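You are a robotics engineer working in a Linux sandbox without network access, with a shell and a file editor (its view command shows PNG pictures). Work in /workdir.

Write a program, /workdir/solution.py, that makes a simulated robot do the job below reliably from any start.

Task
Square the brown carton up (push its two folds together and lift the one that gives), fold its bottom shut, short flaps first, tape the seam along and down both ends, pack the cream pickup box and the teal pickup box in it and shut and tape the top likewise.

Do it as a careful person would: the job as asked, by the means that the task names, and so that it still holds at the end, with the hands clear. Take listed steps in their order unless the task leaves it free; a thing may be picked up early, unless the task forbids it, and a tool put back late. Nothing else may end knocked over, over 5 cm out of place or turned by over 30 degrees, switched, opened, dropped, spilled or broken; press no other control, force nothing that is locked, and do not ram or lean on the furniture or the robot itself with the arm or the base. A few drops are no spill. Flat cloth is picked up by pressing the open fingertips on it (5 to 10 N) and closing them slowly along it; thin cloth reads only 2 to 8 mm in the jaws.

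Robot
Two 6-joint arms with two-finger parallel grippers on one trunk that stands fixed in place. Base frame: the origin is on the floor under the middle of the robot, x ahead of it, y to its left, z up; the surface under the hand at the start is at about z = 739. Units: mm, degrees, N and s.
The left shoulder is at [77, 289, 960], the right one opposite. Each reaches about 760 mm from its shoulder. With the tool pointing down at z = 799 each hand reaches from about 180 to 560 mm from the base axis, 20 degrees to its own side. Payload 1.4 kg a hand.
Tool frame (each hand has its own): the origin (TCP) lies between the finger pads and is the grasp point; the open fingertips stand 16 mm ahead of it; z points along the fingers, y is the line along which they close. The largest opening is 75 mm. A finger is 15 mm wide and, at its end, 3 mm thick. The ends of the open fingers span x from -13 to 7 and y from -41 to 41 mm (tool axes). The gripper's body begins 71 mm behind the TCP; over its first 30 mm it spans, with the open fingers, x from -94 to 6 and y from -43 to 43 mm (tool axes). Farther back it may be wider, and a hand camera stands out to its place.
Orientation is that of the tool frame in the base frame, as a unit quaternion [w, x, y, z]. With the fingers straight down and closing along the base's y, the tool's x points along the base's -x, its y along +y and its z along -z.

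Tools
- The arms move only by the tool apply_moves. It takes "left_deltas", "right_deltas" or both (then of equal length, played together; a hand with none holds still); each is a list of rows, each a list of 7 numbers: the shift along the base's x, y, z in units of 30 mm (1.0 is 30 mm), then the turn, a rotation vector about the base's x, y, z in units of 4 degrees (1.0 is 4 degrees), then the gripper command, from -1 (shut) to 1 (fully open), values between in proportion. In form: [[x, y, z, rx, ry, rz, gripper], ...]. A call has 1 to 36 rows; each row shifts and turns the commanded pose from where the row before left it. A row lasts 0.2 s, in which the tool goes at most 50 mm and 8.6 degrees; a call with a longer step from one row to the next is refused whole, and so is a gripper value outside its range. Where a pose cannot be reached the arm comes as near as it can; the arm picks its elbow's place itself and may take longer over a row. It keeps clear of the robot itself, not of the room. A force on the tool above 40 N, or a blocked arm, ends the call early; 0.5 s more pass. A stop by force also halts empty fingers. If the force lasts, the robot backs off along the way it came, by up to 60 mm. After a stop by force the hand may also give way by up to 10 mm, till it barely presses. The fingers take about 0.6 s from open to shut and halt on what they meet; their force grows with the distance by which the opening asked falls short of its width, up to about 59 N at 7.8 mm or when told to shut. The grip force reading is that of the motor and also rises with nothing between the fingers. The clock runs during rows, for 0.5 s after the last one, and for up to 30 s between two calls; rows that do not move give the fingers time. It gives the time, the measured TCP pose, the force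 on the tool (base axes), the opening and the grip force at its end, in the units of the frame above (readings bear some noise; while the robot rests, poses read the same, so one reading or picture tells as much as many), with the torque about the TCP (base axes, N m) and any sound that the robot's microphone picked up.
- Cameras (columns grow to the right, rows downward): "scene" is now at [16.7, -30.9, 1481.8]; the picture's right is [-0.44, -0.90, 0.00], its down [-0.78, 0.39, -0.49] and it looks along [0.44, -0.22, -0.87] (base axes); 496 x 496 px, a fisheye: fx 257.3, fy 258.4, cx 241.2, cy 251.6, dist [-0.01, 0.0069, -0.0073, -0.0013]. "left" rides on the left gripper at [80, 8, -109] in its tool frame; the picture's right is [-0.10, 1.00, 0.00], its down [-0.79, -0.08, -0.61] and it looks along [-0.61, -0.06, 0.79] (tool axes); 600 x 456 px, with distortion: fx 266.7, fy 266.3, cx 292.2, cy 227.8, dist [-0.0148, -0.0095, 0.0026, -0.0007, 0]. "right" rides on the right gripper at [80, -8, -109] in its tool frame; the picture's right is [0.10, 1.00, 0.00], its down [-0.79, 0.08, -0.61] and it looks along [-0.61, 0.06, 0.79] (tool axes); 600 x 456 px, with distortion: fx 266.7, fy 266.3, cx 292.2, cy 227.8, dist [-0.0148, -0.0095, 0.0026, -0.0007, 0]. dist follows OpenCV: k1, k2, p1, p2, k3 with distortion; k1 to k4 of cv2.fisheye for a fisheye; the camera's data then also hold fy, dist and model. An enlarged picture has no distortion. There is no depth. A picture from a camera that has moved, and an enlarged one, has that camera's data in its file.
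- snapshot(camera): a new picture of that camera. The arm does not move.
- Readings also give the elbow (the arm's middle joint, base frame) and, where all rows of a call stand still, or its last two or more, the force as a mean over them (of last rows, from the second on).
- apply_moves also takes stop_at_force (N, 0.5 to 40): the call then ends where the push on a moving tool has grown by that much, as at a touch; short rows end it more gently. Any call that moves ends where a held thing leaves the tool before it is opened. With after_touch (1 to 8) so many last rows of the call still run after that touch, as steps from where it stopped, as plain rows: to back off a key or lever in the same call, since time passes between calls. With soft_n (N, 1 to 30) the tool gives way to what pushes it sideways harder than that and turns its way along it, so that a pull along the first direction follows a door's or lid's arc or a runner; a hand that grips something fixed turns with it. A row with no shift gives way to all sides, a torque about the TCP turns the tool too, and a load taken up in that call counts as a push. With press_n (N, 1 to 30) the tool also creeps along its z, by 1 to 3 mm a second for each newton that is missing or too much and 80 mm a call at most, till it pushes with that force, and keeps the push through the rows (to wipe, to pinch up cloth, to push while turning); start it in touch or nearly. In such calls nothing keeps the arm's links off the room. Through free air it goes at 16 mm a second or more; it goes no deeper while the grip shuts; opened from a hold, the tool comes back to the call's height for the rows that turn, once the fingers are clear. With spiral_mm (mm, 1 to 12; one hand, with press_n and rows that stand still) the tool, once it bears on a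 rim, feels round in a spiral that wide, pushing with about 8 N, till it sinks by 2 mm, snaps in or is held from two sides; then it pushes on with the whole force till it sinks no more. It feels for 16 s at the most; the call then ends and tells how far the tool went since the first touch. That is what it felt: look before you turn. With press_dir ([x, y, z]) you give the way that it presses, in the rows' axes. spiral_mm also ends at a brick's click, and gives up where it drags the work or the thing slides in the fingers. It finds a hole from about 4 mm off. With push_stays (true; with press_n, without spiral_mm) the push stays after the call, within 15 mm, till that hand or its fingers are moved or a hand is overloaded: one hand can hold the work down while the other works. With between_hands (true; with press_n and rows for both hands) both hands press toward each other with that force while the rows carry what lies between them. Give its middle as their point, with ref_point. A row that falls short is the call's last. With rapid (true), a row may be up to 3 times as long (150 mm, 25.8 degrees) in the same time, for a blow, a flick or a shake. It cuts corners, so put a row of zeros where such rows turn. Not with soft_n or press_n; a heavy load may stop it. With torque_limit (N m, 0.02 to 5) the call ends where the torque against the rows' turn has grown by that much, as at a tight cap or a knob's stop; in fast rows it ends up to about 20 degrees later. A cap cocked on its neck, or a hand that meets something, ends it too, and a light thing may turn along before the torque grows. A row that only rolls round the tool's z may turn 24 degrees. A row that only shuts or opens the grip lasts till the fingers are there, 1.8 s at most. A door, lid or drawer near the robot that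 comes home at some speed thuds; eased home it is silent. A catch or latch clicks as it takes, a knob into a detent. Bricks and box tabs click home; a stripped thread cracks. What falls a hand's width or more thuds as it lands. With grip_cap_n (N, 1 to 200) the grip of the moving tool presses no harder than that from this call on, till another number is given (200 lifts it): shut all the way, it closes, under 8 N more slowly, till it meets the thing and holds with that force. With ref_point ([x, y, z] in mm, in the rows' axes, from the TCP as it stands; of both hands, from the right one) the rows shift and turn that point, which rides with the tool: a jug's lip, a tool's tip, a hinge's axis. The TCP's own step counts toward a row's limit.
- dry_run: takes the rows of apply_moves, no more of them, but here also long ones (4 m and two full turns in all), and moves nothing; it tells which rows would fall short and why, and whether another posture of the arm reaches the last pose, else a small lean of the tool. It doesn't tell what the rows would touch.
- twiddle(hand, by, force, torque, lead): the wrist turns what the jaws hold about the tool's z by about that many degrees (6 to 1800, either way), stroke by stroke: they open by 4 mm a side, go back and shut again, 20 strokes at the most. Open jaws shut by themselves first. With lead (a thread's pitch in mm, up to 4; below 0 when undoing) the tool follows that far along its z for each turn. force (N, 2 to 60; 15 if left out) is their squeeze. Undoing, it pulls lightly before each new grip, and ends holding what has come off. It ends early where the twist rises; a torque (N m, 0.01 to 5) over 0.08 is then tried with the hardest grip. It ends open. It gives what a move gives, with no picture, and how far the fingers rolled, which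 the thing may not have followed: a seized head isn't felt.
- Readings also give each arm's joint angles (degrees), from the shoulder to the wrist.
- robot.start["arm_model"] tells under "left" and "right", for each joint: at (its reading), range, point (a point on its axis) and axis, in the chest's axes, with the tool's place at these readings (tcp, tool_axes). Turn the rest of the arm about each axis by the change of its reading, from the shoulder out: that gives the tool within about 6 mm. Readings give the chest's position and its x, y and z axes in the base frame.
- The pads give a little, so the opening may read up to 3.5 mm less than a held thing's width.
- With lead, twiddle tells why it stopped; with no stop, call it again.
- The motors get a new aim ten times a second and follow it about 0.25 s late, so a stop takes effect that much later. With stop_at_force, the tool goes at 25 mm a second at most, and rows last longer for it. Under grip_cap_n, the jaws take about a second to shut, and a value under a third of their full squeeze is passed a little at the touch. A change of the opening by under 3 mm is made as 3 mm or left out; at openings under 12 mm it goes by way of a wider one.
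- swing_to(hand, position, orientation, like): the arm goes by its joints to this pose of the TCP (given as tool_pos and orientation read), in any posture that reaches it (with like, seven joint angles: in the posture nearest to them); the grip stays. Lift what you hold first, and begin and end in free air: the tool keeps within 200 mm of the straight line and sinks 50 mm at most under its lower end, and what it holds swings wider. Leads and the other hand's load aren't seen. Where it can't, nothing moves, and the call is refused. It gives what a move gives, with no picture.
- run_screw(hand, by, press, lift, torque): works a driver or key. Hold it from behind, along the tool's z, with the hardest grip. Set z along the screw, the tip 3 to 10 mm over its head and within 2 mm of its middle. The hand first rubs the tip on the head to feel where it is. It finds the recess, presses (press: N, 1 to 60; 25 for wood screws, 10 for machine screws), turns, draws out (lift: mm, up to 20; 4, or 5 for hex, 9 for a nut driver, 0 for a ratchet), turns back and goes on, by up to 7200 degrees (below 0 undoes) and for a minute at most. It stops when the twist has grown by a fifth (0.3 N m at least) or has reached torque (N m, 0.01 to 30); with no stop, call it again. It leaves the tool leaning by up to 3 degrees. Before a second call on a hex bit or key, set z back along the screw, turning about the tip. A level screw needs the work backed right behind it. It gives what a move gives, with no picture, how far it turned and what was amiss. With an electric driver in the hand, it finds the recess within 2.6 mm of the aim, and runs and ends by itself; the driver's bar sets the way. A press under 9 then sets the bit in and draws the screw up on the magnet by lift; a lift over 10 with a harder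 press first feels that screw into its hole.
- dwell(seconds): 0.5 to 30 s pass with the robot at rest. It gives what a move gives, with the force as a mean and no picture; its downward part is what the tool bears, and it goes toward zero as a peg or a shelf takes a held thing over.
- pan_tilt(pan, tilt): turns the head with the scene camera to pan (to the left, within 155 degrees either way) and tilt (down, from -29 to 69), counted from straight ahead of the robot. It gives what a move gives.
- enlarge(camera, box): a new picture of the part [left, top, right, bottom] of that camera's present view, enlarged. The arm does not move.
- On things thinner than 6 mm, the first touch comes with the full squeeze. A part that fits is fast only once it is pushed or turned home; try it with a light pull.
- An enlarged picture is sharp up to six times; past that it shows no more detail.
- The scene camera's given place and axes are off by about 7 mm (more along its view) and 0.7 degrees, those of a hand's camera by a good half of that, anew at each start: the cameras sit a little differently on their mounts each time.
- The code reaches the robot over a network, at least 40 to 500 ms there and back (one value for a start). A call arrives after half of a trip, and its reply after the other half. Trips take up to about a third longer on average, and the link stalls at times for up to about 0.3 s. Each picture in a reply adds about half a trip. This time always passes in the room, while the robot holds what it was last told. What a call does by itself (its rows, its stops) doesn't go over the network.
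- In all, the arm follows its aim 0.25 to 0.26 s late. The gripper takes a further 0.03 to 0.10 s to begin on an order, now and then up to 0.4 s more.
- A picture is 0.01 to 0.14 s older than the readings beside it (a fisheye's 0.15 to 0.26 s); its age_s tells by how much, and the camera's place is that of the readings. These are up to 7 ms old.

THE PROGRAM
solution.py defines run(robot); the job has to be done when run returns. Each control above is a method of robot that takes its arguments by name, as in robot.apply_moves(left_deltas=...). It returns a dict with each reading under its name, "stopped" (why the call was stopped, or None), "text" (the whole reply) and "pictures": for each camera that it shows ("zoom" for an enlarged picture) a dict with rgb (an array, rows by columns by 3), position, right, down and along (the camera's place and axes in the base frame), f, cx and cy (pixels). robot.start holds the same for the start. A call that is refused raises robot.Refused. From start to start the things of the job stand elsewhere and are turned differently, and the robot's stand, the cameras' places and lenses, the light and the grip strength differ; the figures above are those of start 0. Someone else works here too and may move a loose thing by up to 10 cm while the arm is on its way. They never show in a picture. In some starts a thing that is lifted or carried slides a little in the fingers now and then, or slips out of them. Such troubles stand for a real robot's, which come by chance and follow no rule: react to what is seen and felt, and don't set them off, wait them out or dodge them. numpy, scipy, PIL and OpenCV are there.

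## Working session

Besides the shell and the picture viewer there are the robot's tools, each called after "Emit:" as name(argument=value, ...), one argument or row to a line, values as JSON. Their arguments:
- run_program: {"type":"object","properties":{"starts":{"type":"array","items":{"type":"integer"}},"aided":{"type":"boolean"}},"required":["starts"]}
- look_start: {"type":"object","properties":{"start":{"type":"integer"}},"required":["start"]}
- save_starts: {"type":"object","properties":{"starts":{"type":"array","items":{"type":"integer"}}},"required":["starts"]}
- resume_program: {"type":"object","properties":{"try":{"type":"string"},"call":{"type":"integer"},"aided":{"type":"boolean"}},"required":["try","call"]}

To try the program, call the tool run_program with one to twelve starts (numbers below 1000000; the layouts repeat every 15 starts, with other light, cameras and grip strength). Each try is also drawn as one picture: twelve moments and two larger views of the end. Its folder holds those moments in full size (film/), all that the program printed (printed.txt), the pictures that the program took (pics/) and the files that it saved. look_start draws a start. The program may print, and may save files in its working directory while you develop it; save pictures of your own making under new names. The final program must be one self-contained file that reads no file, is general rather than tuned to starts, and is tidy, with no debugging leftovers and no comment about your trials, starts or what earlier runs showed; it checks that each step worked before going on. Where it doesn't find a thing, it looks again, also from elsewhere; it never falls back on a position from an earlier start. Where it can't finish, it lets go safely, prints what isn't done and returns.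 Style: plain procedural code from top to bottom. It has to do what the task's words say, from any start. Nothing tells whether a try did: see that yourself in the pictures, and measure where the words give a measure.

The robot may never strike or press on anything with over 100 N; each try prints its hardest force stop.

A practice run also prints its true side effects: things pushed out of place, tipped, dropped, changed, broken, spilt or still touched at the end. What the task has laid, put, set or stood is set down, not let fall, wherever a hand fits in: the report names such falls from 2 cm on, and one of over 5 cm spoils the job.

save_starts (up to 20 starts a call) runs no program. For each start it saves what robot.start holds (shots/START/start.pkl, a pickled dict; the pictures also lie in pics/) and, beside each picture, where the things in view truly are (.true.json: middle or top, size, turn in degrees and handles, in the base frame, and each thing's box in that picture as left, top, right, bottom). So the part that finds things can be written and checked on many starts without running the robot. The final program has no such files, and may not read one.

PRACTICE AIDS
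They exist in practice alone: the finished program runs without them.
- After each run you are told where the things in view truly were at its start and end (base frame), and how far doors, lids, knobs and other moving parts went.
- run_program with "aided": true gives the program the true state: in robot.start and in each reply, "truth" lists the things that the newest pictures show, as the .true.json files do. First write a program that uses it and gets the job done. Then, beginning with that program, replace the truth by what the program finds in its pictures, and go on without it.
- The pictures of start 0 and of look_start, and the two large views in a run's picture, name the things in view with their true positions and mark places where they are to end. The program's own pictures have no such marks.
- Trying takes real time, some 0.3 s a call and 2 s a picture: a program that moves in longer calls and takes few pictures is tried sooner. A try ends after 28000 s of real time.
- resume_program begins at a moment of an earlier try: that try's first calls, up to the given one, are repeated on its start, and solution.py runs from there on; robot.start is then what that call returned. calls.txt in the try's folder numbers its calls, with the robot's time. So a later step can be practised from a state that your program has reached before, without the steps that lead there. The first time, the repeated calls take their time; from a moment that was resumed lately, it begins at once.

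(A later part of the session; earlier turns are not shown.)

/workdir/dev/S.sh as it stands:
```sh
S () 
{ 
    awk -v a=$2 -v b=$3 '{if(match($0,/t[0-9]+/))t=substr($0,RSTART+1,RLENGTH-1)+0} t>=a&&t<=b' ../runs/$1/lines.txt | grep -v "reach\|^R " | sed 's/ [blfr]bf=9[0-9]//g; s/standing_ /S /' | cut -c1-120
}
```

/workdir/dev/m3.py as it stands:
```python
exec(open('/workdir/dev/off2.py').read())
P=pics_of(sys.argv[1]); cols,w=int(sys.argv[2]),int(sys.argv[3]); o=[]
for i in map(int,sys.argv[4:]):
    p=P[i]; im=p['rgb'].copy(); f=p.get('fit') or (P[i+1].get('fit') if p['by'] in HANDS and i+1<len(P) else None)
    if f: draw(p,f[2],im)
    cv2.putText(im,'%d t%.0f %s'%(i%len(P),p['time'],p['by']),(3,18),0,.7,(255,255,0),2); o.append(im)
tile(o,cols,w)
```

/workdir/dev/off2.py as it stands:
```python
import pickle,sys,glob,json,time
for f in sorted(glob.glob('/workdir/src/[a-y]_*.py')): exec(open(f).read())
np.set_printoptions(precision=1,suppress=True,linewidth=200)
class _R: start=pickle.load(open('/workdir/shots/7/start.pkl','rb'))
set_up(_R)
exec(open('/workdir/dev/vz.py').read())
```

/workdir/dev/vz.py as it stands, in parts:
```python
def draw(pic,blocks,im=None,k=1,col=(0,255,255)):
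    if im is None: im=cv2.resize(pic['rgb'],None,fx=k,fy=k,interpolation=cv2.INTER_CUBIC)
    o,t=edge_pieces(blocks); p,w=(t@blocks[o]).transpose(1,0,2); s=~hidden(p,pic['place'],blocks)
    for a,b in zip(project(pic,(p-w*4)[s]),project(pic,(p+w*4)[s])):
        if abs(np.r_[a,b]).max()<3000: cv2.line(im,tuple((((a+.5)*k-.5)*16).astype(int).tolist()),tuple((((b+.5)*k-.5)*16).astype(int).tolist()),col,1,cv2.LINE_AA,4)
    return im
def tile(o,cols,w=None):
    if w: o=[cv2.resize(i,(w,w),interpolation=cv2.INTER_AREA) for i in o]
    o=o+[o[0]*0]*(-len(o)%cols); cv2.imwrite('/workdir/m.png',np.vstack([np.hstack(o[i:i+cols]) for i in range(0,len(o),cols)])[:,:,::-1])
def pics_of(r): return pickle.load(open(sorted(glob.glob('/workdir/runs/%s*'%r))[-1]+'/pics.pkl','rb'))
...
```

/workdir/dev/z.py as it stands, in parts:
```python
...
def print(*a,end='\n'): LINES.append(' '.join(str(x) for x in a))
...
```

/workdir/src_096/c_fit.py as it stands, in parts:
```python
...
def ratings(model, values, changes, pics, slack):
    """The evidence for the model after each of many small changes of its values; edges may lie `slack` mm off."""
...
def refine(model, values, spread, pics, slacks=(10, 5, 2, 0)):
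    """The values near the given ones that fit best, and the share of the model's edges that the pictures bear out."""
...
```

View /workdir/m.png

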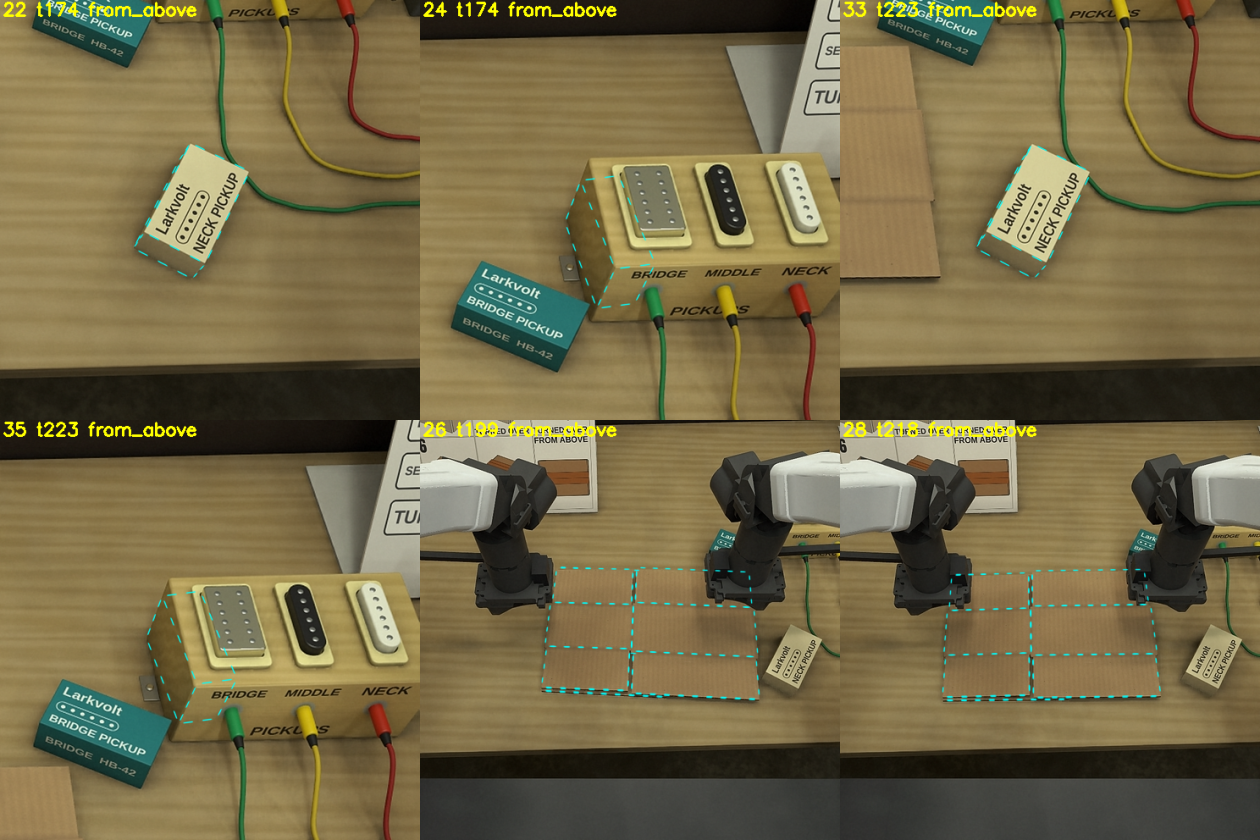

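```bash
cd /workdir; cat src/c_fit.py; grep -n "stop\|Stop" runs/096_start26/lines.txt | cut -c1-200 | head
```

```text
# ---------------------------------------------------------------- fitting models to the edges in pictures
# A model maps a vector of values to blocks. A block is its middle and its three half sides.

def block(middle, axes, size):
    return np.vstack([middle, axes.T * np.array(size)[:, None] / 2])


def edge_pieces(blocks):
    """Cuts the blocks' edges into pieces. Returns the block of each, and its middle and direction in that block's terms."""
    owners, terms = [], []
    for i, sides in enumerate(norm(blocks[:, 1:])):
        for k in np.nonzero(sides > 4)[0]:
            count = 1 + int(sides[k] / 12)
            for along, u, v in itertools.product((np.arange(count) * 2 + 1) / count - 1, (-1, 1), (-1, 1)):
                owners.append(i)
                terms.append([[1, *np.roll([along, u, v], k)], [0, *np.eye(3)[k] / sides[k]]])
    return np.array(owners), np.array(terms)


def hidden(points, eye, blocks):
    scaled = blocks[:, 1:] / (norm(blocks[:, 1:]) * (norm(blocks[:, 1:]) - 0.15))[..., None]
    start = np.einsum("pbi,bki->pbk", points[:, None] - blocks[:, 0], scaled)
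    way = np.einsum("pi,bki->pbk", eye - points, scaled) + 1e-9
    enter, leave = ((-np.sign(way) - start) / way).max(2), ((np.sign(way) - start) / way).min(2)
    return ((leave > enter) & (leave > 0) & (enter < 0.9)).any(1)


def edge_maps(pic, slack):
    """For 16 directions, how surely a straight edge passes within `slack` pixels of each pixel."""
    maps = pic.setdefault("edges", {})
    if 0 not in maps:
        mix = np.array([[0.33, 0.33, 0.33], [1.5, -1.5, 0], [0, 1.2, -1.2]], np.float32)
        colour = cv2.GaussianBlur(np.log(pic["rgb"].astype(np.float32) + 15) @ mix.T, (0, 0), 0.8)
        dx, dy = (cv2.Sobel(colour, -1, i, 1 - i, scale=1 / 8) for i in (1, 0))
        y, x = np.mgrid[-8:9, -8:9]
        maps[0] = np.zeros((16, *colour.shape[:2]), np.uint8)
        for k, a in enumerate(np.arange(16) * 11.25):
            c, s = float(cos(a)), float(sin(a))
            line = np.maximum(0, 1 - abs(y * c - x * s)) * (np.hypot(x, y) < 8.5)
            strength = norm(cv2.filter2D(dy * c - dx * s, -1, line / line.sum()))
            clutter = cv2.blur(norm(dx * c + dy * s), (5, 5))
            maps[0][k, 2:-2, 2:-2] = 255 * (strength / (cv2.dilate(strength, np.ones((3, 3))) + 0.004 + 0.5 * clutter))[2:-2, 2:-2] ** 3
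    if slack not in maps:
        maps[slack] = np.array([cv2.blur(cv2.dilate(m, np.ones((slack | 1,) * 2)), (slack | 1,) * 2) for m in maps[0]])
    return maps[slack]


def ratings(model, values, changes, pics, slack):
    """The evidence for the model after each of many small changes of its values; edges may lie `slack` mm off."""
    blocks, free = model(values), np.nonzero(changes.any(0))[0]
    owners, terms = edge_pieces(blocks)
    points, ways = (terms @ blocks[owners]).transpose(1, 0, 2)
    nudged = np.array([points + ways] + [(terms[:, :1] @ model(values + np.eye(len(values))[k])[owners])[:, 0] for k in free])
    total, count = np.zeros(len(changes)), 0
    for pic in pics:
        at, size = project(pic, points), np.array(pic["rgb"].shape[1::-1])
        shown = ~hidden(points, pic["place"], np.array([*blocks, *pic["arms"]])) & ((at > 0) & (at < size)).all(1)
        if not shown.any():
            continue
        shifts = project(pic, nudged[:, shown]) - at[shown]
        direction = np.round(np.arctan2(shifts[0, :, 1], shifts[0, :, 0]) * 16 / np.pi).astype(int) % 16
        pixels = np.clip(at[shown] + 0.5 + np.tensordot(changes[:, free], shifts[1:], 1), 0, size - 1).astype(int)
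        maps = edge_maps(pic, int(slack * pic["focal"][0] / norm(blocks[0, 0] - pic["place"])) // 2 * 2)
        total += maps[direction, pixels[..., 1], pixels[..., 0]].sum(1) / 255
        count += shown.sum()
    return total, max(count, 1)


def refine(model, values, spread, pics, slacks=(10, 5, 2, 0)):
    """The values near the given ones that fit best, and the share of the model's edges that the pictures bear out."""
    values, spread, dice = np.array(values, float), np.array(spread, float), np.random.default_rng(0)
    drift, width = np.zeros(len(values)), np.eye(len(values))
    for slack in np.repeat(slacks, 4):
        trials = dice.multivariate_normal(np.zeros(len(values)), width, 1000) * np.resize([1, 1, 0.5, 2.5], (1000, 1))
        evidence, count = ratings(model, values + drift * spread, trials * spread, pics, slack)
        best = trials[np.argsort(0.15 * norm((drift + trials)[:, spread > 0]) ** 2 - evidence)[:30]]
        drift, width = drift + best.mean(0), 0.3 * width + 0.7 * best.T @ best / len(best)
    return values + drift * spread, evidence.max() / count


def search(model, values, reach, yaws, pics, step=6):
    """The best place within reach and the best of the yaws, for a model whose values begin with x, y, z and yaw."""
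    changes = np.zeros((len(np.arange(-reach, reach, step)) ** 2, len(values)))
    changes[:, :2] = list(itertools.product(np.arange(-reach, reach, step), repeat=2))
    found = []
    for yaw in yaws:
        turned = np.r_[values[:3], yaw, values[4:]]
        evidence, count = ratings(model, turned, changes, pics, 1.6 * step)
        found.append((evidence.max() / count, turned + changes[evidence.argmax()]))
    return max(found, key=lambda pair: pair[0])[1]


def corners(blocks):
    return np.vstack(np.array([(1, *signs) for signs in itertools.product((-1, 1), repeat=3)]) @ blocks)


def outline(pic, points, border):
    """The part of a picture that points span, with a border in mm."""
    mask = cv2.fillConvexPoly(np.ones(pic["rgb"].shape[:2], np.uint8), cv2.convexHull(project(pic, points).astype(np.int32)), 0)
    return cv2.distanceTransform(mask, cv2.DIST_L2, 5) <= border * pic["focal"][0] / ((points[0] - pic["place"]) @ pic["axes"][:, 2])


def without(pic, *known):
    """The picture without the edges of the arms and of known things."""
    parts = [corners(blocks) for blocks in (*known, *np.array(pic["arms"])[:, None])]
    masks = [outline(pic, points, 3) for points in parts if ((points - pic["place"]) @ pic["axes"][:, 2]).min() > 20]
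    return {**pic, "edges": {0: edge_maps(pic, 0) * ~np.any(masks, 0)}}


def from_above(at, radius, hand=None):
    """A picture from the head or a hand of what lies within a radius of a place, turned as if it looked straight down."""
    pic = hand_corrected(look_from(hand), arms[hand]) if hand else look(at, 1.1 * radius)
    corner, step = np.asarray(at, float) + [radius, radius, 0], radius / 280
    pixels = np.clip(project(pic, sheet(corner, -Y * step, -X * step, 560, 560)), 0, np.array(pic["rgb"].shape[1::-1]) - 1)
    ahead, left, up = (corner - pic["place"]) / step
    return {"rgb": sample(pic["rgb"], pixels), "place": pic["place"], "axes": np.column_stack([-Y, -X, -Z]),
            "focal": np.array([-up, -up]), "middle": np.array([left, ahead]), "model": None, "arms": pic["arms"]}


35:Stopped, because the cream box was lost from sight. Not done: squaring the carton; shutting and taping its bottom; packing the boxes; shutting and taping its top; putting the tape gun back.
```

```bash
cd /workdir/dev; cat vz.py; cat z.py | head -80; cat > _e.py <<'E'
exec(open('/workdir/dev/off2.py').read())
P=pics_of('096_start26')
o=[]
for i in (18,22,33,36):
    p=P[i]; v=p['fit'][1]; print(p['fit'][:2])
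    for sp in ([5,5,0,3,0,0,0],[5,5,3,3,0,0,0],[5,5,0,3,1,1,1]):
        print(i,sp,*refine(pickup_box,v,sp,[p]))
    for sl in (0,1.2,2): 
        e,c=ratings(pickup_box,v,np.eye(7)[:1]*1e-3,[p],sl); print(sl,e/c*100,c)
    im=p['rgb'].copy(); draw(p,p['fit'][2],im); o.append(cv2.resize(im[160:400,160:400],(600,600)))
tile(o[1:3],2,600)
E
python3 _e.py
```

```text
def draw(pic,blocks,im=None,k=1,col=(0,255,255)):
    if im is None: im=cv2.resize(pic['rgb'],None,fx=k,fy=k,interpolation=cv2.INTER_CUBIC)
    o,t=edge_pieces(blocks); p,w=(t@blocks[o]).transpose(1,0,2); s=~hidden(p,pic['place'],blocks)
    for a,b in zip(project(pic,(p-w*4)[s]),project(pic,(p+w*4)[s])):
        if abs(np.r_[a,b]).max()<3000: cv2.line(im,tuple((((a+.5)*k-.5)*16).astype(int).tolist()),tuple((((b+.5)*k-.5)*16).astype(int).tolist()),col,1,cv2.LINE_AA,4)
    return im
def tile(o,cols,w=None):
    if w: o=[cv2.resize(i,(w,w),interpolation=cv2.INTER_AREA) for i in o]
    o=o+[o[0]*0]*(-len(o)%cols); cv2.imwrite('/workdir/m.png',np.vstack([np.hstack(o[i:i+cols]) for i in range(0,len(o),cols)])[:,:,::-1])
def pics_of(r): return pickle.load(open(sorted(glob.glob('/workdir/runs/%s*'%r))[-1]+'/pics.pkl','rb'))
def pushing(hand, at=TIP):
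    """The force with which a point of the tool presses on something."""
    q = inverse(hand, *reading(hand))[0]
    p, axes, points, pins = forward(hand, q)
    trust = GIVE / STICTION
    levers = np.cross(pins, p + axes @ at - points) / 1000
    return np.linalg.lstsq(levers * trust[:, None], (strain(hand) - torques(hand, q, NO_PUSH)[1]) * trust, rcond=None)[0]


import pickle,copy,sys,traceback
_run=run
np.set_printoptions(precision=1,suppress=True,linewidth=200)
LOG=[]; TR={}; PICS=[]
def _log():
    LOG.append((world['reply']['time'],copy.deepcopy(arms),copy.deepcopy({k:({**v,'rgb':np.zeros((496,1,1),np.uint8)} if k=='wide' else v) for k,v in world.items() if k not in('robot','reply','cloud')}),{k:v for k,v in world['reply'].items() if k not in('pictures','truth')},copy.deepcopy(things)))
_send=send
def send(rows,**k):
    ok=_send(rows,**k); _log(); return ok
class _Robot:
    def __init__(s,r): s.r=r
    def __getattr__(s,n): return getattr(s.r,n)
    def apply_moves(s,**k):
        r=s.r.apply_moves(**k)
        for l in r['text'].split('\n'):
            if 'short' in l or 'heard' in l or 'stopped' in l: print('  !! t%.0f'%r['time'],l[:170].replace('out of reach, approached as far as the arm can',''))
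        return r
_move=move
def move(left=None,right=None,**k):
    for h,p in zip(HANDS,(left,right)):
        if p:
            a=arms[h]['goal']; w=(99,)
            for i,b in enumerate(p if isinstance(p,list) else [p]):
                for s in (.5,1):
                    q,m=inverse(h,a[0]+s*(b[0]-a[0]),turn(s*turn_of(b[1]@a[1].T))@a[1])
                    if m<w[0]: w=(round(float(m)),h,i,q.round())
                a=b
            if w[0]<2: print('!!! reach',w,[(f.name,f.lineno) for f in traceback.extract_stack()[-3:-1]])
    return _move(left,right,**k)
_picture=picture
def picture(r):
    t=r.get('truth')
    if t is not None:
        world['seen']={x['name'].replace('brown carton ',''):x for x in t}; TR.update(world['seen'])
    return _picture(r)
_look=look
def look(at,radius):
    p=_look(at,radius); PICS.append({**p,'truth':world.get('seen'),'time':world['reply']['time'],'hands':{h:(*where(h),gap(h)) for h in HANDS},'by':traceback.extract_stack()[-2].name}); return p
def truth(tag,at,radius=200):
    look(at,radius); N=world.get('seen',{})
    s=' '.join('%s=%.0f'%(''.join(w[0] for w in k.split()),v['now']) for k,v in sorted(N.items()) if 'now' in v and abs(v['now'])>2.5 and k not in('back wall','right wall'))
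    c=N.get('brown carton'); print('  T',tag,s,('C %s yaw %s tilt %s'%(np.array(c['centre'],int),c.get('yaw'),c.get('tilt')) if c else ''))
def show(*hs,at=TIP): print('t%.0f'%world['reply']['time'],*[x for h in hs or HANDS for x in (h[0],where(h,at).round(),pushing(h,at).round())],end='')
_measure=measure
def measure(*a):
    v=_measure(*a); _log(); return v
def resume(robot):
    set_up(robot); arms.update({h:{'holds':None,**a} for h,a in RES[1].items()}); world.update(RES[2]); things.update(RES[4] if len(RES)>4 else {})
    if 'wide' not in world: world['wide']=head_corrected(picture(robot.snapshot(camera='scene')),world['head error'])
def run(robot):
    try: main(robot)
    finally: pickle.dump(LOG,open('log2.pkl','wb')); pickle.dump(PICS,open('pics.pkl','wb'))
_sight=sight
def sight(model,*a):
    v,s,p=_sight(model,*a); FITS.append((len(PICS)-1,model.__name__,v)); N=world.get('seen') or {}
    tr=' '.join('%s=%.0f'%(''.join(w[0] for w in k.split()),x['now']) for k,x in sorted(N.items()) if 'now' in x and abs(x['now'])>2.5 and k not in('back wall','right wall')) if 'carton' in model.__name__ else ''
    PICS[-1]['fit']=(model.__name__,v.copy(),model(v)); LINES.append('t%.0f #%d %s %s %.2f %s'%(world['reply']['time'],len(PICS)-1,model.__name__[:9],' '.join('%.0f'%x for x in v),s,tr)); return v,s,p
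FITS=[]; LINES=[]
_look_from=look_from
def look_from(hand):
    p=_look_from(hand)
    if 'table' in world: PICS.append({**hand_corrected(p,arms[hand]),'time':world['reply']['time'],'by':hand})
    return p
import builtins
def print(*a,end='\n'): LINES.append(' '.join(str(x) for x in a))
def run(robot):
    try: main(_Robot(robot)); builtins.print([l for l in LINES if l.startswith(('Stopped','The carton'))])
    except Exception as e: LINES.append(traceback.format_exc()[-700:] if not isinstance(e,Failed) else 'FAILED %s'%e); builtins.print(LINES[-1][-200:])
    finally:
        for p in PICS: p.pop('edges',0)
        pickle.dump(LOG,open('log2.pkl','wb')); pickle.dump(PICS,open('pics.pkl','wb')); open('lines.txt','w').write('\n'.join(LINES)+'\n')
_survey=survey
def survey(V):
    pickle.dump((V,arms,{k:world[k] for k in('wide','head error','chest')},TR,None),open('cal.pkl','wb')); _survey(V); look(np.array([400,100,740.]),720); print(*[v[:4].astype(int) for k,v in things.items()],world['table']*[1000,1000,1],world['middle'].round(),world['wall'])
def _trace(n):
    f=globals()[n]
    def g(*a,**k):
        print('> t%.0f %s %s'%(world['reply']['time'],n,a[0] if a and isinstance(a[0],str) else '')); r=f(*a,**k)
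        if n=='see_gun': print('gun',things['held gun'])
        _log(); return r
('pickup_box', array([379.3,  -1. , 743.1,  -2.2,  97.3,  52.8,  33.9]))
18 [5, 5, 0, 3, 0, 0, 0] [379.2  -1.1 743.1  -2.   97.3  52.8  33.9] 0.6741687979539642
18 [5, 5, 3, 3, 0, 0, 0] [380.2  -1.1 741.2  -1.9  97.3  52.8  33.9] 0.7437340153452685
18 [5, 5, 0, 3, 1, 1, 1] [379.3  -1.1 743.1  -2.   96.9  52.4  33.8] 0.7493606138107417
0 [61.8] 24
1.2 [61.8] 24
2 [73.2] 24
('pickup_box', array([ 355.1, -277.3,  742.4,  -31.8,   97.3,   52.8,   33.9]))
22 [5, 5, 0, 3, 0, 0, 0] [ 355.3 -277.5  742.4  -32.3   97.3   52.8   33.9] 0.4410457516339869
22 [5, 5, 3, 3, 0, 0, 0] [ 355.3 -277.5  742.4  -32.4   97.3   52.8   33.9] 0.4390849673202614
22 [5, 5, 0, 3, 1, 1, 1] [ 354.6 -277.2  742.4  -32.4   97.2   52.4   33.9] 0.49320261437908497
0 [39.2] 30
1.2 [39.2] 30
2 [64.] 30
('pickup_box', array([ 354.8, -277.4,  742.4,  -31.9,   97.3,   52.8,   33.9]))
33 [5, 5, 0, 3, 0, 0, 0] [ 355.1 -277.3  742.4  -32.2   97.3   52.8   33.9] 0.3947712418300654
33 [5, 5, 3, 3, 0, 0, 0] [ 355.2 -277.5  742.1  -32.1   97.3   52.8   33.9] 0.4037908496732026
33 [5, 5, 0, 3, 1, 1, 1] [ 355.3 -277.3  742.4  -32.2   96.8   52.1   33.9] 0.514640522875817
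0 [30.] 30
1.2 [30.] 30
2 [65.1] 30
('pickup_box', array([ 354.8, -277.4,  742.4,  -31.9,   97.3,   52.8,   33.9]))
36 [5, 5, 0, 3, 0, 0, 0] [ 355.1 -277.3  742.4  -32.2   97.3   52.8   33.9] 0.3883660130718954
36 [5, 5, 3, 3, 0, 0, 0] [ 355.3 -277.5  742.   -32.2   97.3   52.8   33.9] 0.41111111111111115
36 [5, 5, 0, 3, 1, 1, 1] [ 355.4 -277.3  742.4  -32.1   96.7   52.2   33.8] 0.5044444444444445
0 [29.9] 30
1.2 [29.9] 30
2 [64.6] 30
```

View /workdir/m.png

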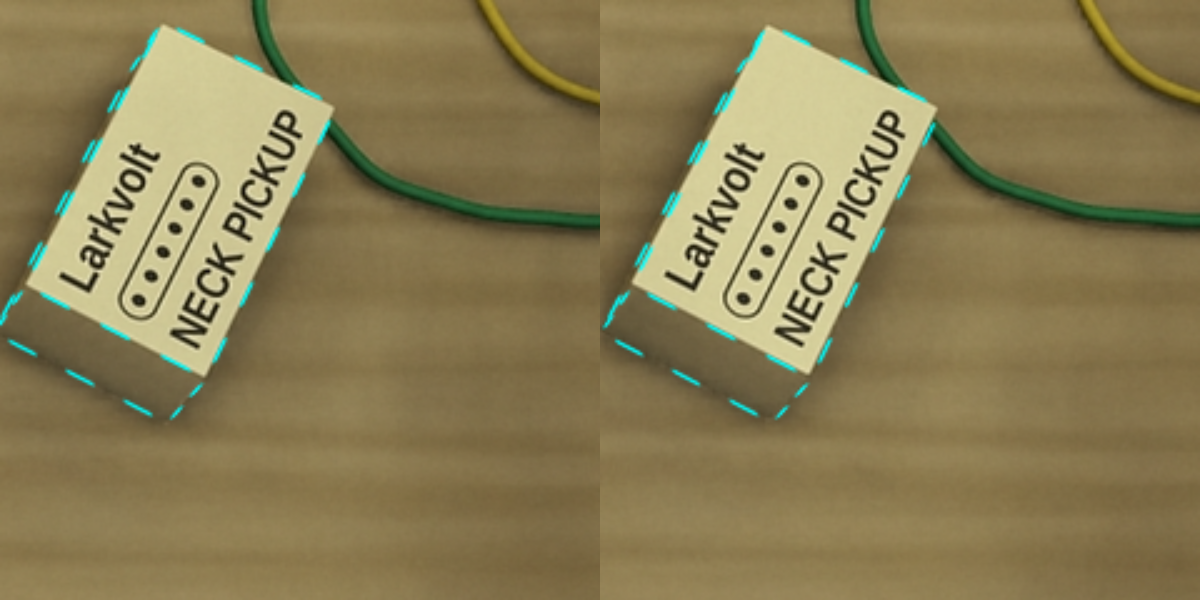

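```bash
cd /workdir/dev; . S.sh; S 096_start27 40 900 | cut -c1-170 | grep -v "pickup_bo" | head -90
```

```text
t48 #7 lying_car 408 272 730 89 2 0.22 
t48 #9 lying_car 576 30 730 173 2 0.27 
t48 #12 lying_gun 421 286 730 -1 0 0.60 
> t48 carry gun
t108 #14 lying_gun 424 288 726 -1 0 0.52 
t125 #15 lying_gun 554 295 729 74 0 0.48 
t129 #16 lying_gun 552 295 729 74 0 0.56 
> t129 carry teal box
> t161 slide 
t166 #22 lying_car 576 30 730 173 1 0.28 
t166 #24 lying_car 398 123 730 87 3 0.19 
  !! t184 left hand : row 13 (row 13: the arm would meet the other arm; short by 7.0 mm and 2.0 degrees)
t189 #25 lying_car 399 34 730 267 2 0.23 
t189 #27 lying_car 396 -49 730 267 2 0.22 
t200 #28 lying_car 612 -49 730 180 2 0.28 
t200 #30 lying_car 402 102 730 267 2 0.24 
> t200 slide 
t209 #31 lying_car 613 -49 730 180 1 0.27 
t209 #33 lying_car 399 25 730 88 2 0.24 
  !! t228 stopped in row 16 (left hand): the arm was blocked (hand on the other arm); the commanded pose is now the meas
  !! t230 stopped in row 11 (left hand): the arm was blocked (hand on the other arm); the commanded pose is now the meas
  !! t233 stopped in row 8 (left hand): the arm was blocked (hand on the other arm); the commanded pose is now the measu
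  !! t234 left hand : row 1 (row 1: the arm would meet the other arm; short by 5.0 mm and 1.0 degrees)
t236 #34 lying_car 425 10 730 182 2 0.21 
t236 #36 lying_car 387 5 730 271 2 0.21 
t245 #37 lying_car 509 90 730 185 2 0.25 
t245 #39 lying_car 303 2 730 270 2 0.21 
t253 #40 lying_car 508 91 730 185 2 0.25 
t253 #42 lying_car 303 3 730 270 2 0.21 
t260 #43 lying_car 509 90 730 185 2 0.24 
t260 #45 lying_car 302 2 730 270 2 0.22 
Stopped, because the carton was lost from sight. Not done: squaring the carton; shutting and taping its bottom; packing 
!!! back_out t267 the carton was lost from sight
  T   
```

```bash
cd /workdir; cat src/a_arm.py
```

```text
"""Erects a flat carton, tapes its bottom, packs two boxes in it and tapes its top.

Units are mm, degrees, N and s. Poses are true poses in the base frame unless they are called readings.
"""
import contextlib
import itertools

import cv2
import numpy as np
from scipy.spatial.transform import Rotation

X, Y, Z = np.eye(3)
HANDS = ("left", "right")
SIDE = {"left": 1, "right": -1}

# Joints: azimuth, shoulder, elbow, wrist pitch, wrist yaw, roll.
LOW = np.array([-140, -88, 16, -88, -88, -118.0])
HIGH = np.array([140, 118, 175, 88, 88, 118.0])
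GIVE = np.degrees(1 / np.array([80, 80, 80, 10, 10, 10.0]))   # degrees per N m
STICTION = np.array([0.28, 0.7, 0.55, 0.43, 0.5, 0.38])       # degrees by which a joint trails its command
WRIST = np.array([-44, 0, -166.3])                            # in the tool frame
TCP, TIP = np.array([[0, 0, 0], [-3, 0, 16.0]])
TOE, HEEL = TIP + 10 * X, TIP - 10 * X                        # the tip's corners toward and away from the camera
NO_PUSH, NO_LOAD = np.zeros(6), (0, TCP)
PARK = (12, 5, 88, 70, 0, 0)

world = {}
arms = {}
things = {}
fallen = set()


class Failed(Exception):
    """A step could not be done."""


class Disturbed(Failed):
    """A step was broken off: an arm was stopped, or a thing has slipped or been moved."""


# ---------------------------------------------------------------- geometry

def unit(v):
    v = np.asarray(v, float)
    return v / np.linalg.norm(v, axis=-1, keepdims=True)


def norm(v):
    return np.linalg.norm(v, axis=-1)


def sin(a):
    return np.sin(np.radians(a))


def cos(a):
    return np.cos(np.radians(a))


def wrap(a, period=360):
    return (a + period / 2) % period - period / 2


def heading(a):
    return np.array([cos(a), sin(a), 0.0])


def azimuth(v):
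    return float(np.degrees(np.arctan2(v[1], v[0])))


def turn(vector):
    return Rotation.from_rotvec(np.radians(vector)).as_matrix()


def turn_of(matrix):
    return np.degrees(Rotation.from_matrix(matrix).as_rotvec())


def frame(z, x):
    """Tool axes with the fingers along z and the camera toward x."""
    z = unit(z)
    x = unit(x - z * (x @ z))
    return np.column_stack([x, np.cross(z, x), z])


def leaning(toward, tilt):
    """Tool axes with the fingers tilted from straight down toward a level direction, the camera underneath."""
    return frame(toward * sin(tilt) - Z * cos(tilt), -toward * cos(tilt) - Z * sin(tilt))


# ---------------------------------------------------------------- the arms' model

def forward(hand, q):
    """The tool's position and axes, and a point and the axis of each joint."""
    base = world["chest"] + [60, 300 * SIDE[hand], 0]
    out, across = heading(q[0]), heading(q[0] + 90)
    bend, pitch = q[1] + q[2], q[1] + q[2] + q[3] - 90
    shoulder = base + 20 * out
    elbow = shoulder + 264 * (out * sin(q[1]) + Z * cos(q[1]))
    forearm = elbow + out * (245 * sin(bend) - 60 * cos(bend)) + Z * (245 * cos(bend) + 60 * sin(bend))
    ahead, up = out * cos(pitch) - Z * sin(pitch), out * sin(pitch) + Z * cos(pitch)
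    wrist = forearm + 74 * ahead
    z, side = ahead * cos(q[4]) + across * sin(q[4]), across * cos(q[4]) - ahead * sin(q[4])
    axes = np.column_stack([side * sin(q[5]) - up * cos(q[5]), side * cos(q[5]) + up * sin(q[5]), z])
    return (wrist - axes @ WRIST, axes, np.array([base, shoulder, elbow, forearm, wrist, wrist]),
            np.array([Z, across, across, across, up, z]))


def inverse(hand, p, axes):
    """The joint angles for a pose, and how far they are from their limits (below 0: out of reach)."""
    wrist = p + axes @ WRIST - world["chest"] - [60, 300 * SIDE[hand], 0]
    az = azimuth(wrist)
    local = turn(-az * Z) @ axes
    yaw = np.degrees(np.arcsin(np.clip(local[1, 2], -1, 1)))
    pitch = np.degrees(np.arctan2(-local[2, 2], local[0, 2]))
    x = (turn(pitch * Y) @ turn(yaw * Z)).T @ local[:, 0]
    r, height = np.hypot(wrist[0], wrist[1]) - 20 - 74 * cos(pitch), wrist[2] + 74 * sin(pitch)
    upper, lower = 264, np.hypot(245, 60)
    d = np.clip(np.hypot(r, height), 30, upper + lower - 1)
    shoulder = np.degrees(np.arctan2(r, height) - np.arccos((upper ** 2 + d * d - lower ** 2) / (2 * upper * d)))
    elbow = 180 + np.degrees(np.arctan2(60, 245) - np.arccos((upper ** 2 + lower ** 2 - d * d) / (2 * upper * lower)))
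    q = np.array([az, shoulder, elbow, wrap(pitch + 90 - shoulder - elbow), yaw, np.degrees(np.arctan2(x[1], -x[2]))])
    beyond = np.hypot(r, height) - d
    return q, -beyond if beyond > 0 else min((q - LOW).min(), (HIGH - q).min())


def from_shoulder(hand, place):
    return np.array([place[0] - 60, place[1] - 300 * SIDE[hand], 0])


def torques(hand, q, push):
    """The joint torques that the arm's weight puts on it, and those that a push and the load in the hand call for."""
    p, axes, points, pins = forward(hand, q)
    masses = [((points[1] + points[2]) / 2, 12, 1), ((points[2] + points[3]) / 2, 9, 2), (points[4], 4, 3),
              (p + axes @ [-44, 0, -130], 3.5, 4), (p + axes @ [-35, 0, -80], 6, 5)]
    levers = np.cross(pins, Z)
    own = sum(((at - points) * levers).sum(1) * weight * (np.arange(6) <= link) for at, weight, link in masses)
    weight, at = arms[hand]["load"]
    asked = np.cross(pins, p - points) @ push[:3] + pins @ push[3:] - ((p + axes @ at - points) * levers).sum(1) * weight
    return own / 1000, asked / 1000


def flex(torque):
    """How far the links lie past their motors under these torques."""
    return 0.07 * GIVE * torque + 0.17 * np.tanh(torque / 0.15)


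def reading(hand):
    w, x, y, z = world["reply"][hand + "_orientation"]
    return np.array(world["reply"][hand + "_tool_pos"], float), Rotation.from_quat([x, y, z, w]).as_matrix()


def gap(hand):
    return world["reply"][hand + "_finger_gap"]


def strain(hand):
    """The torques that the soft joints bear, told from how far they stand off their commands."""
    arm = arms[hand]
    return (inverse(hand, *arm["command"])[0] - inverse(hand, *reading(hand))[0] - arm["lag"]) / GIVE


def where(hand, at=None):
    """The tool's true pose, or the true place of a point of it."""
    q = inverse(hand, *reading(hand))[0]
    p, axes = forward(hand, q + arms[hand]["offset"] + flex(torques(hand, q, NO_PUSH)[0] - strain(hand)))[:2]
    p = p + arms[hand]["stand"]
    return (p, axes) if at is None else p + axes @ at


# ---------------------------------------------------------------- moving

def aim(place, axes, opening=None, force=(0, 0, 0), at=TIP):
    """A waypoint: the tool's point `at` is at `place` and presses with `force`; the jaws stand `opening` apart."""
    lever = axes @ at
    return np.asarray(place, float) - lever, axes, opening, np.r_[force, np.cross(lever, force)]


def shifted(hand, shift=(0, 0, 0), opening=None):
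    """A waypoint without a push, beside the last one."""
    p, axes = arms[hand]["goal"][:2]
    return p + shift, axes, opening, NO_PUSH


def lowest(axes):
    """The lowest corner of the shut fingertips."""
    return min((corner + side * Y for corner in (TOE, HEEL) for side in (-3, 3)), key=lambda corner: axes[2] @ corner)


def leeway(hand, waypoints):
    """Like margin, but also minding the wall on the left, the robot's front beam and the arm's own foot."""
    worst = margin(hand, waypoints)
    for p, axes, *_ in waypoints:
        parts = np.array([*forward(hand, inverse(hand, p, axes)[0])[2][3:5], p + axes @ [-50, 0, -86], p + axes @ [80, 0, -109]])
        from_wall = (world["wall"][0] - parts) @ world["wall"][1] - [90, 75, 65, 35]
        from_beam = np.maximum(parts[:, 0] - 150, parts[:, 2] - 925) - [45, 45, 50, 20]
        from_foot = max(norm(from_shoulder(hand, parts[3] - arms[hand]["stand"])) - 192, parts[3, 2] - 872)
        worst = min(worst, from_wall.min() / 2, from_beam.min() / 2, from_foot / 2)
    return worst


def margin(hand, waypoints):
    return min(inverse(hand, *w[:2])[1] for w in waypoints)


def command_for(hand, p, axes, push):
    """The command that brings the tool truly to a pose, allowing for offsets, softness and friction."""
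    arm = arms[hand]
    q = inverse(hand, p - arm["stand"], axes)[0]
    own, asked = torques(hand, q, push)
    motor = q - arm["offset"] - flex(own - asked)
    arm["lag"] = np.clip(arm["lag"] + 2 * (motor - arm["motor"]), -STICTION, STICTION)
    arm["motor"] = motor
    return forward(hand, np.clip(motor + GIVE * asked + arm["lag"], LOW + 1, HIGH - 1))[:2]


def send(rows, **options):
    """Plays rows of apply_moves. Returns whether all of them ran."""
    for first in range(0, len(next(iter(rows.values()))), 36):
        part = {hand: np.array(rows[hand][first:first + 36]) for hand in rows}
        reply = world["reply"] = world["robot"].apply_moves(**{hand + "_deltas": part[hand].tolist() for hand in part}, **options)
        if reply["stopped"]:
            after_stop(reply["stopped"], all(hand in rows and arms[hand]["goal"][3].any() for hand in HANDS))
            return False
        if "out of reach" in reply["text"] or "would meet" in reply["text"]:
            for hand in rows:
                take_stock(hand, arms[hand]["goal"][3])
            return False
        for hand in rows:
            for row in part[hand]:
                p, axes = arms[hand]["command"]
                arms[hand]["command"] = p + row[:3] * 30, turn(row[3:6] * 4) @ axes
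    return True


def after_stop(why, squeezing):
    """Notes where a lost thing fell. Only hands that seem blocked by the thing between them may go on."""
    for hand, arm in arms.items():
        take_stock(hand)
        if arm["holds"] and "left the tool" in why and hand + " hand" in why:
            (name, grasp), (p, axes) = arm["holds"], where(hand)
            swing, values = axes @ grasp[1].T, things[name]
            things[name] = np.r_[on_table(p + swing @ (values[:3] - grasp[0])), azimuth(swing @ heading(values[3])), values[4:]]
            arm.update(holds=None, load=NO_LOAD)
            take_stock(hand)
            fallen.add(name)
    if not (squeezing and "blocked (hand on" in why):
        raise Disturbed("an arm " + why)


def take_stock(hand, push=NO_PUSH):
    """Starts the bookkeeping of a hand afresh from its readings."""
    arm, q = arms[hand], inverse(hand, *reading(hand))[0]
    arm.update(command=forward(hand, q + GIVE * torques(hand, q, push)[1])[:2], lag=np.zeros(6), motor=q)
    arm["goal"] = (*where(hand), arm["goal"][2], push)


def move(left=None, right=None, speed=150, rate=36, **options):
    """Takes the hands through waypoints in step. After one that they cannot reach, they go on to the next."""
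    paths = {hand: path if isinstance(path, list) else [path] for hand, path in zip(HANDS, (left, right)) if path}
    last = {hand: arms[hand]["command"] for hand in paths}
    rows = {hand: [] for hand in paths}
    for i in range(max(len(path) for path in paths.values())):
        legs = {}
        for hand, path in paths.items():
            a, b = arms[hand]["goal"], path[min(i, len(path) - 1)]
            b = arms[hand]["goal"] = (b[0], b[1], a[2] if b[2] is None else b[2], b[3])
            legs[hand] = a, b, turn_of(b[1] @ a[1].T)
        count = max(1 + int(5 * max(norm(b[0] - a[0]) / speed, norm(twist) / rate, norm(b[3][:3] - a[3][:3]) / 16))
                    for a, b, twist in legs.values())
        for s in np.arange(1, count + 1) / count:
            steps = {}
            for hand, (a, b, twist) in legs.items():
                p, axes = command_for(hand, a[0] + s * (b[0] - a[0]), turn(s * twist) @ a[1], a[3] + s * (b[3] - a[3]))
                steps[hand] = np.r_[(p - last[hand][0]) / 30, turn_of(axes @ last[hand][1].T) / 4]
                last[hand] = p, axes
            parts = max(1 + int(max(norm(step[:3]) / 1.6, norm(step[3:]) / 2.1)) for step in steps.values())
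            for hand, step in steps.items():
                rows[hand] += [np.r_[step / parts, np.clip(legs[hand][1][2] / 37.5 - 1, -1, 1)]] * parts
    if not send(rows, **options):
        lead = max(paths, key=lambda hand: len(paths[hand]))
        passed = 1 + np.argmin([norm(waypoint[0] - where(lead)[0]) for waypoint in paths[lead]])
        if passed < len(paths[lead]):
            move(**{hand: path[passed:] or path[-1] for hand, path in paths.items()}, speed=speed, rate=rate, **options)


def move_both(pairs, **how):
    move([pair[0] for pair in pairs], [pair[1] for pair in pairs], **how)


def by_joints(hand, waypoint):
    """Waypoints that lead from the last one to this one with all joints turning evenly."""
    a, b = inverse(hand, *arms[hand]["goal"][:2])[0], inverse(hand, *waypoint[:2])[0]
    return [(*forward(hand, a + (b - a) * s)[:2], waypoint[2], NO_PUSH) for s in (0.2, 0.4, 0.6, 0.8)] + [waypoint]


def posture(hand, q, opening=0):
    """The waypoint at the left arm's joint angles q, mirrored for the right arm."""
    side = SIDE[hand]
    return (*forward(hand, np.array(q, float) * [side, 1, 1, 1, side, side])[:2], opening, NO_PUSH)


def fly(**goals):
    """Takes hands through free air to their goals, and there corrects the bookkeeping of their commands."""
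    move(**{hand: by_joints(hand, goal) for hand, goal in goals.items()}, speed=220, rate=42)
    for hand, goal in goals.items():
        arm = arms[hand]
        (p, axes), (due, due_axes) = reading(hand), forward(hand, arm["motor"])[:2]
        if norm(p - due) > 4 or norm(turn_of(axes @ due_axes.T)) > 1.2:
            arm["command"] = arm["command"][0] + p - due, axes @ due_axes.T @ arm["command"][1]


def park(*hands):
    if hands:
        fly(**{hand: posture(hand, PARK, None) for hand in hands})


def wait(seconds):
    world["reply"] = world["robot"].dwell(seconds=seconds)


def set_up(robot):
    world.update({"robot": robot, "reply": robot.start, "chest": np.array(robot.start["chest position"], float), "taped ends": 0})
    for hand in HANDS:
        arms[hand] = {"offset": np.zeros(6), "mount": np.zeros(6), "stand": np.zeros(3), "load": NO_LOAD, "holds": None,
                      "goal": (None, None, gap(hand))}
        take_stock(hand)
```

```bash
cd /workdir/dev; head -3 ../runs/096_start27/lines.txt | cut -c1-250; python3 m3.py 096_start27 3 420 2 9 22 28 31 37
```

```text
[709 -30 729 -13] [405 196 729  87] [420 286 729   0] [ 565 -230  729  -79] [ 448 -338  729    0] [ -1.6   0.5 730.2] 410.0 (array([434.9, 573.9, 730.5]), array([0.1, 1. , 0. ]))
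t48 #7 lying_car 408 272 730 89 2 0.22 
t48 #9 lying_car 576 30 730 173 2 0.27 
```

View /workdir/m.png

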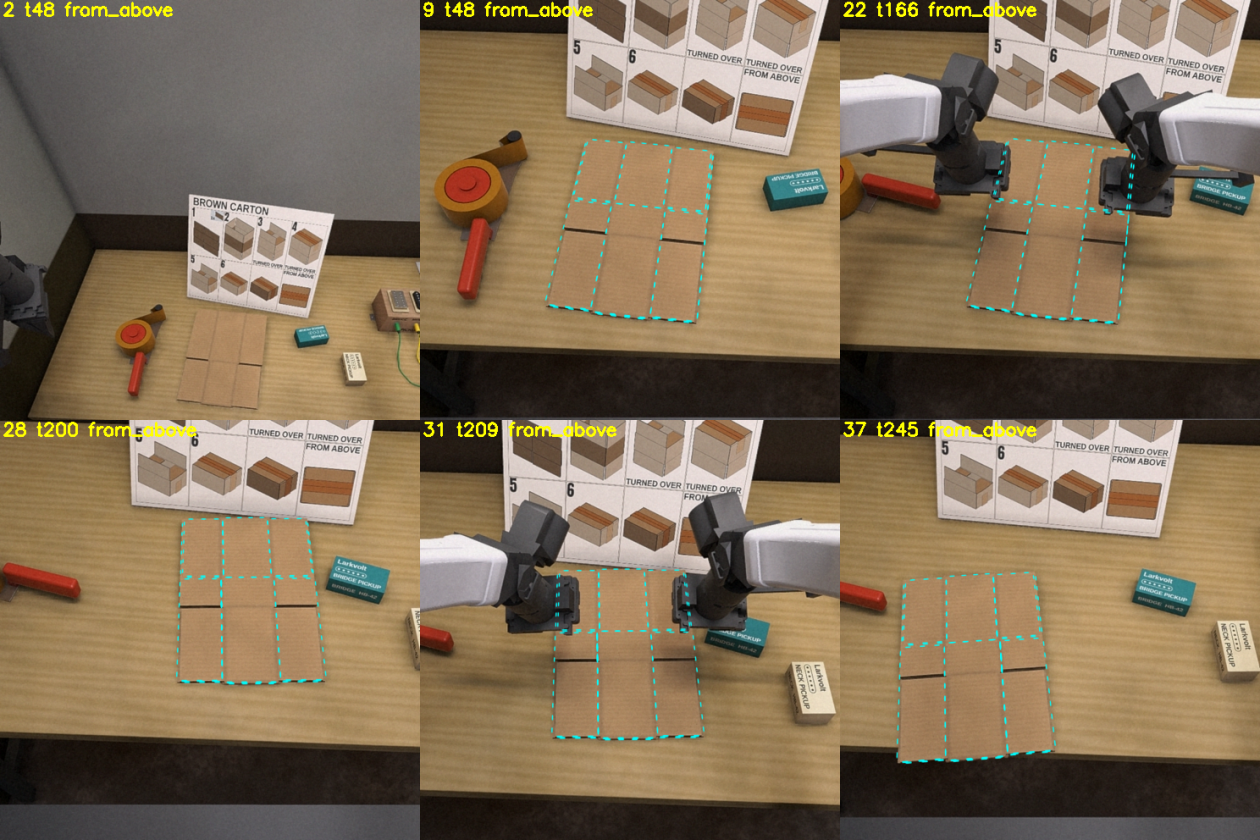

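```bash
cd /workdir/dev; cat fs.py; python3 fs.py 096_start27 164 236 | cut -c1-200; grep -il "would meet\|other arm" ../runs/0[89]*/lines.txt | tr '\n' ' '
```

```text
exec(open('off2.py').read())
# fs.py RUN t0 t1 [hand]
d='../runs/'+sys.argv[1]; L=pickle.load(open(d+'/log2.pkl','rb')); h=(sys.argv+['left'])[4]; last=None
for t,a,w,rep,th in L:
    if float(sys.argv[2])<=t<=float(sys.argv[3]) and t!=last:
        last=t; arms.update(a); world.update(w); world['reply']=rep; things.update(th)
        print('t%.0f'%t,'tip',where(h,TIP).round(),'off',(where(h)[0]-a[h]['goal'][0]).round(),'q',inverse(h,*reading(h))[0].round(),'F',np.round(rep[h+'_force']),'gap %.0f'%gap(h),'STOP' if rep['stopped'] else '')
print('wall',world['wall'][0].round(),world['wall'][1].round(2),'gun',things['gun'].round())
t166 tip [519. 183. 805.] off [-5.  1. -1.] q [-20.  39.  90.  34.   2.  74.] F [-0.  1. -0.] gap 0 
t173 tip [524. 181. 742.] off [ 1. -1.  1.] q [-20.  47.  92.  24.   2.  74.] F [-0.  0.  0.] gap 0 
t174 tip [524. 181. 738.] off [ 1. -2.  1.] q [-20.  47.  92.  23.   2.  74.] F [ 0. -0.  1.] gap 0 
t175 tip [526. 180. 737.] off [ 2. -2.  3.] q [-20.  48.  92.  22.   2.  74.] F [ 1. -1.  1.] gap 0 
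t176 tip [525. 180. 732.] off [ 1. -2.  1.] q [-20.  48.  92.  22.   2.  74.] F [-1. -0.  2.] gap 0 
t177 tip [525. 180. 731.] off [ 2. -2.  3.] q [-20.  48.  92.  22.   2.  74.] F [-1.  0.  2.] gap 0 
t178 tip [525. 180. 731.] off [ 1. -2.  6.] q [-20.  48.  92.  22.   2.  74.] F [-2.  0.  3.] gap 0 
t181 tip [523. 112. 737.] off [  3. -50.   5.] q [-25.  49.  90.  20.  -5.  72.] F [-1.  1.  1.] gap 0 
t184 tip [457.  98. 737.] off [0. 0. 0.] q [-30.  48.  88.  31.  -2.  45.] F [ 2.  4. -1.] gap 0 
t187 tip [386.  77. 733.] off [ 17. -18.   2.] q [-38.  44.  97.  31.  -0.  29.] F [2. 0. 3.] gap 0 
t189 tip [301. 133. 787.] off [-50.  24. -17.] q [-37.  35. 103.  52.  -2.  28.] F [ 1. -0. -1.] gap 0 
t200 tip [325. 387. 995.] off [-53.  22. -17.] q [22.  2. 95. 73. -9.  9.] F [-0.  0. -1.] gap 0 
t209 tip [542.  93. 809.] off [-0. -2.  1.] q [-28.  41.  89.  20.   1.  65.] F [-2.  0.  1.] gap 0 
t216 tip [542.  92. 742.] off [-0. -2. -1.] q [-28.  49.  93.   8.   1.  65.] F [-0. -0.  1.] gap 0 
t217 tip [542.  91. 739.] off [-0. -3.  0.] q [-28.  49.  93.   7.   1.  65.] F [ 0. -1.  1.] gap 0 
t218 tip [541.  91. 735.] off [-1. -3. -0.] q [-28.  50.  93.   7.   2.  65.] F [ 0. -0.  0.] gap 0 
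t219 tip [542.  92. 733.] off [-0. -3.  0.] q [-28.  50.  93.   7.   1.  65.] F [0. 1. 1.] gap 0 
t221 tip [541.  91. 732.] off [-1. -3.  2.] q [-28.  50.  93.   6.   1.  65.] F [-1.  1.  2.] gap 0 
t222 tip [541.  91. 732.] off [-1. -3.  5.] q [-28.  50.  93.   6.   2.  65.] F [-3.  1.  4.] gap 0 
t224 tip [544.  18. 752.] off [  2. -55.  17.] q [-33.  51.  88.   4.  -5.  63.] F [-1.  0.  1.] gap 0 
t228 tip [465.  11. 754.] off [0. 0. 0.] q [-37.  51.  80.  29.  -3.  36.] F [ 1.  0. -0.] gap 0 STOP
t230 tip [461.  15. 748.] off [0. 0. 0.] q [-38.  51.  81.  28.  -2.  35.] F [ 1.  0. -0.] gap 0 STOP
t233 tip [453.  15. 745.] off [0. 0. 0.] q [-39.  51.  82.  29.  -1.  33.] F [-0. -0. -1.] gap 0 STOP
t234 tip [451.  20. 744.] off [0. 0. 0.] q [-39.  51.  82.  29.  -1.  33.] F [0. 1. 1.] gap 0 
wall [435. 574. 730.] [0.1 1.  0. ] gun [552. 295. 729.  74.   0.]
../runs/081_start3/lines.txt ../runs/090_start12/lines.txt ../runs/094_start16/lines.txt ../runs/094_start24/lines.txt ../runs/096_start27/lines.txt ../runs/096_start38/lines.txt 
```

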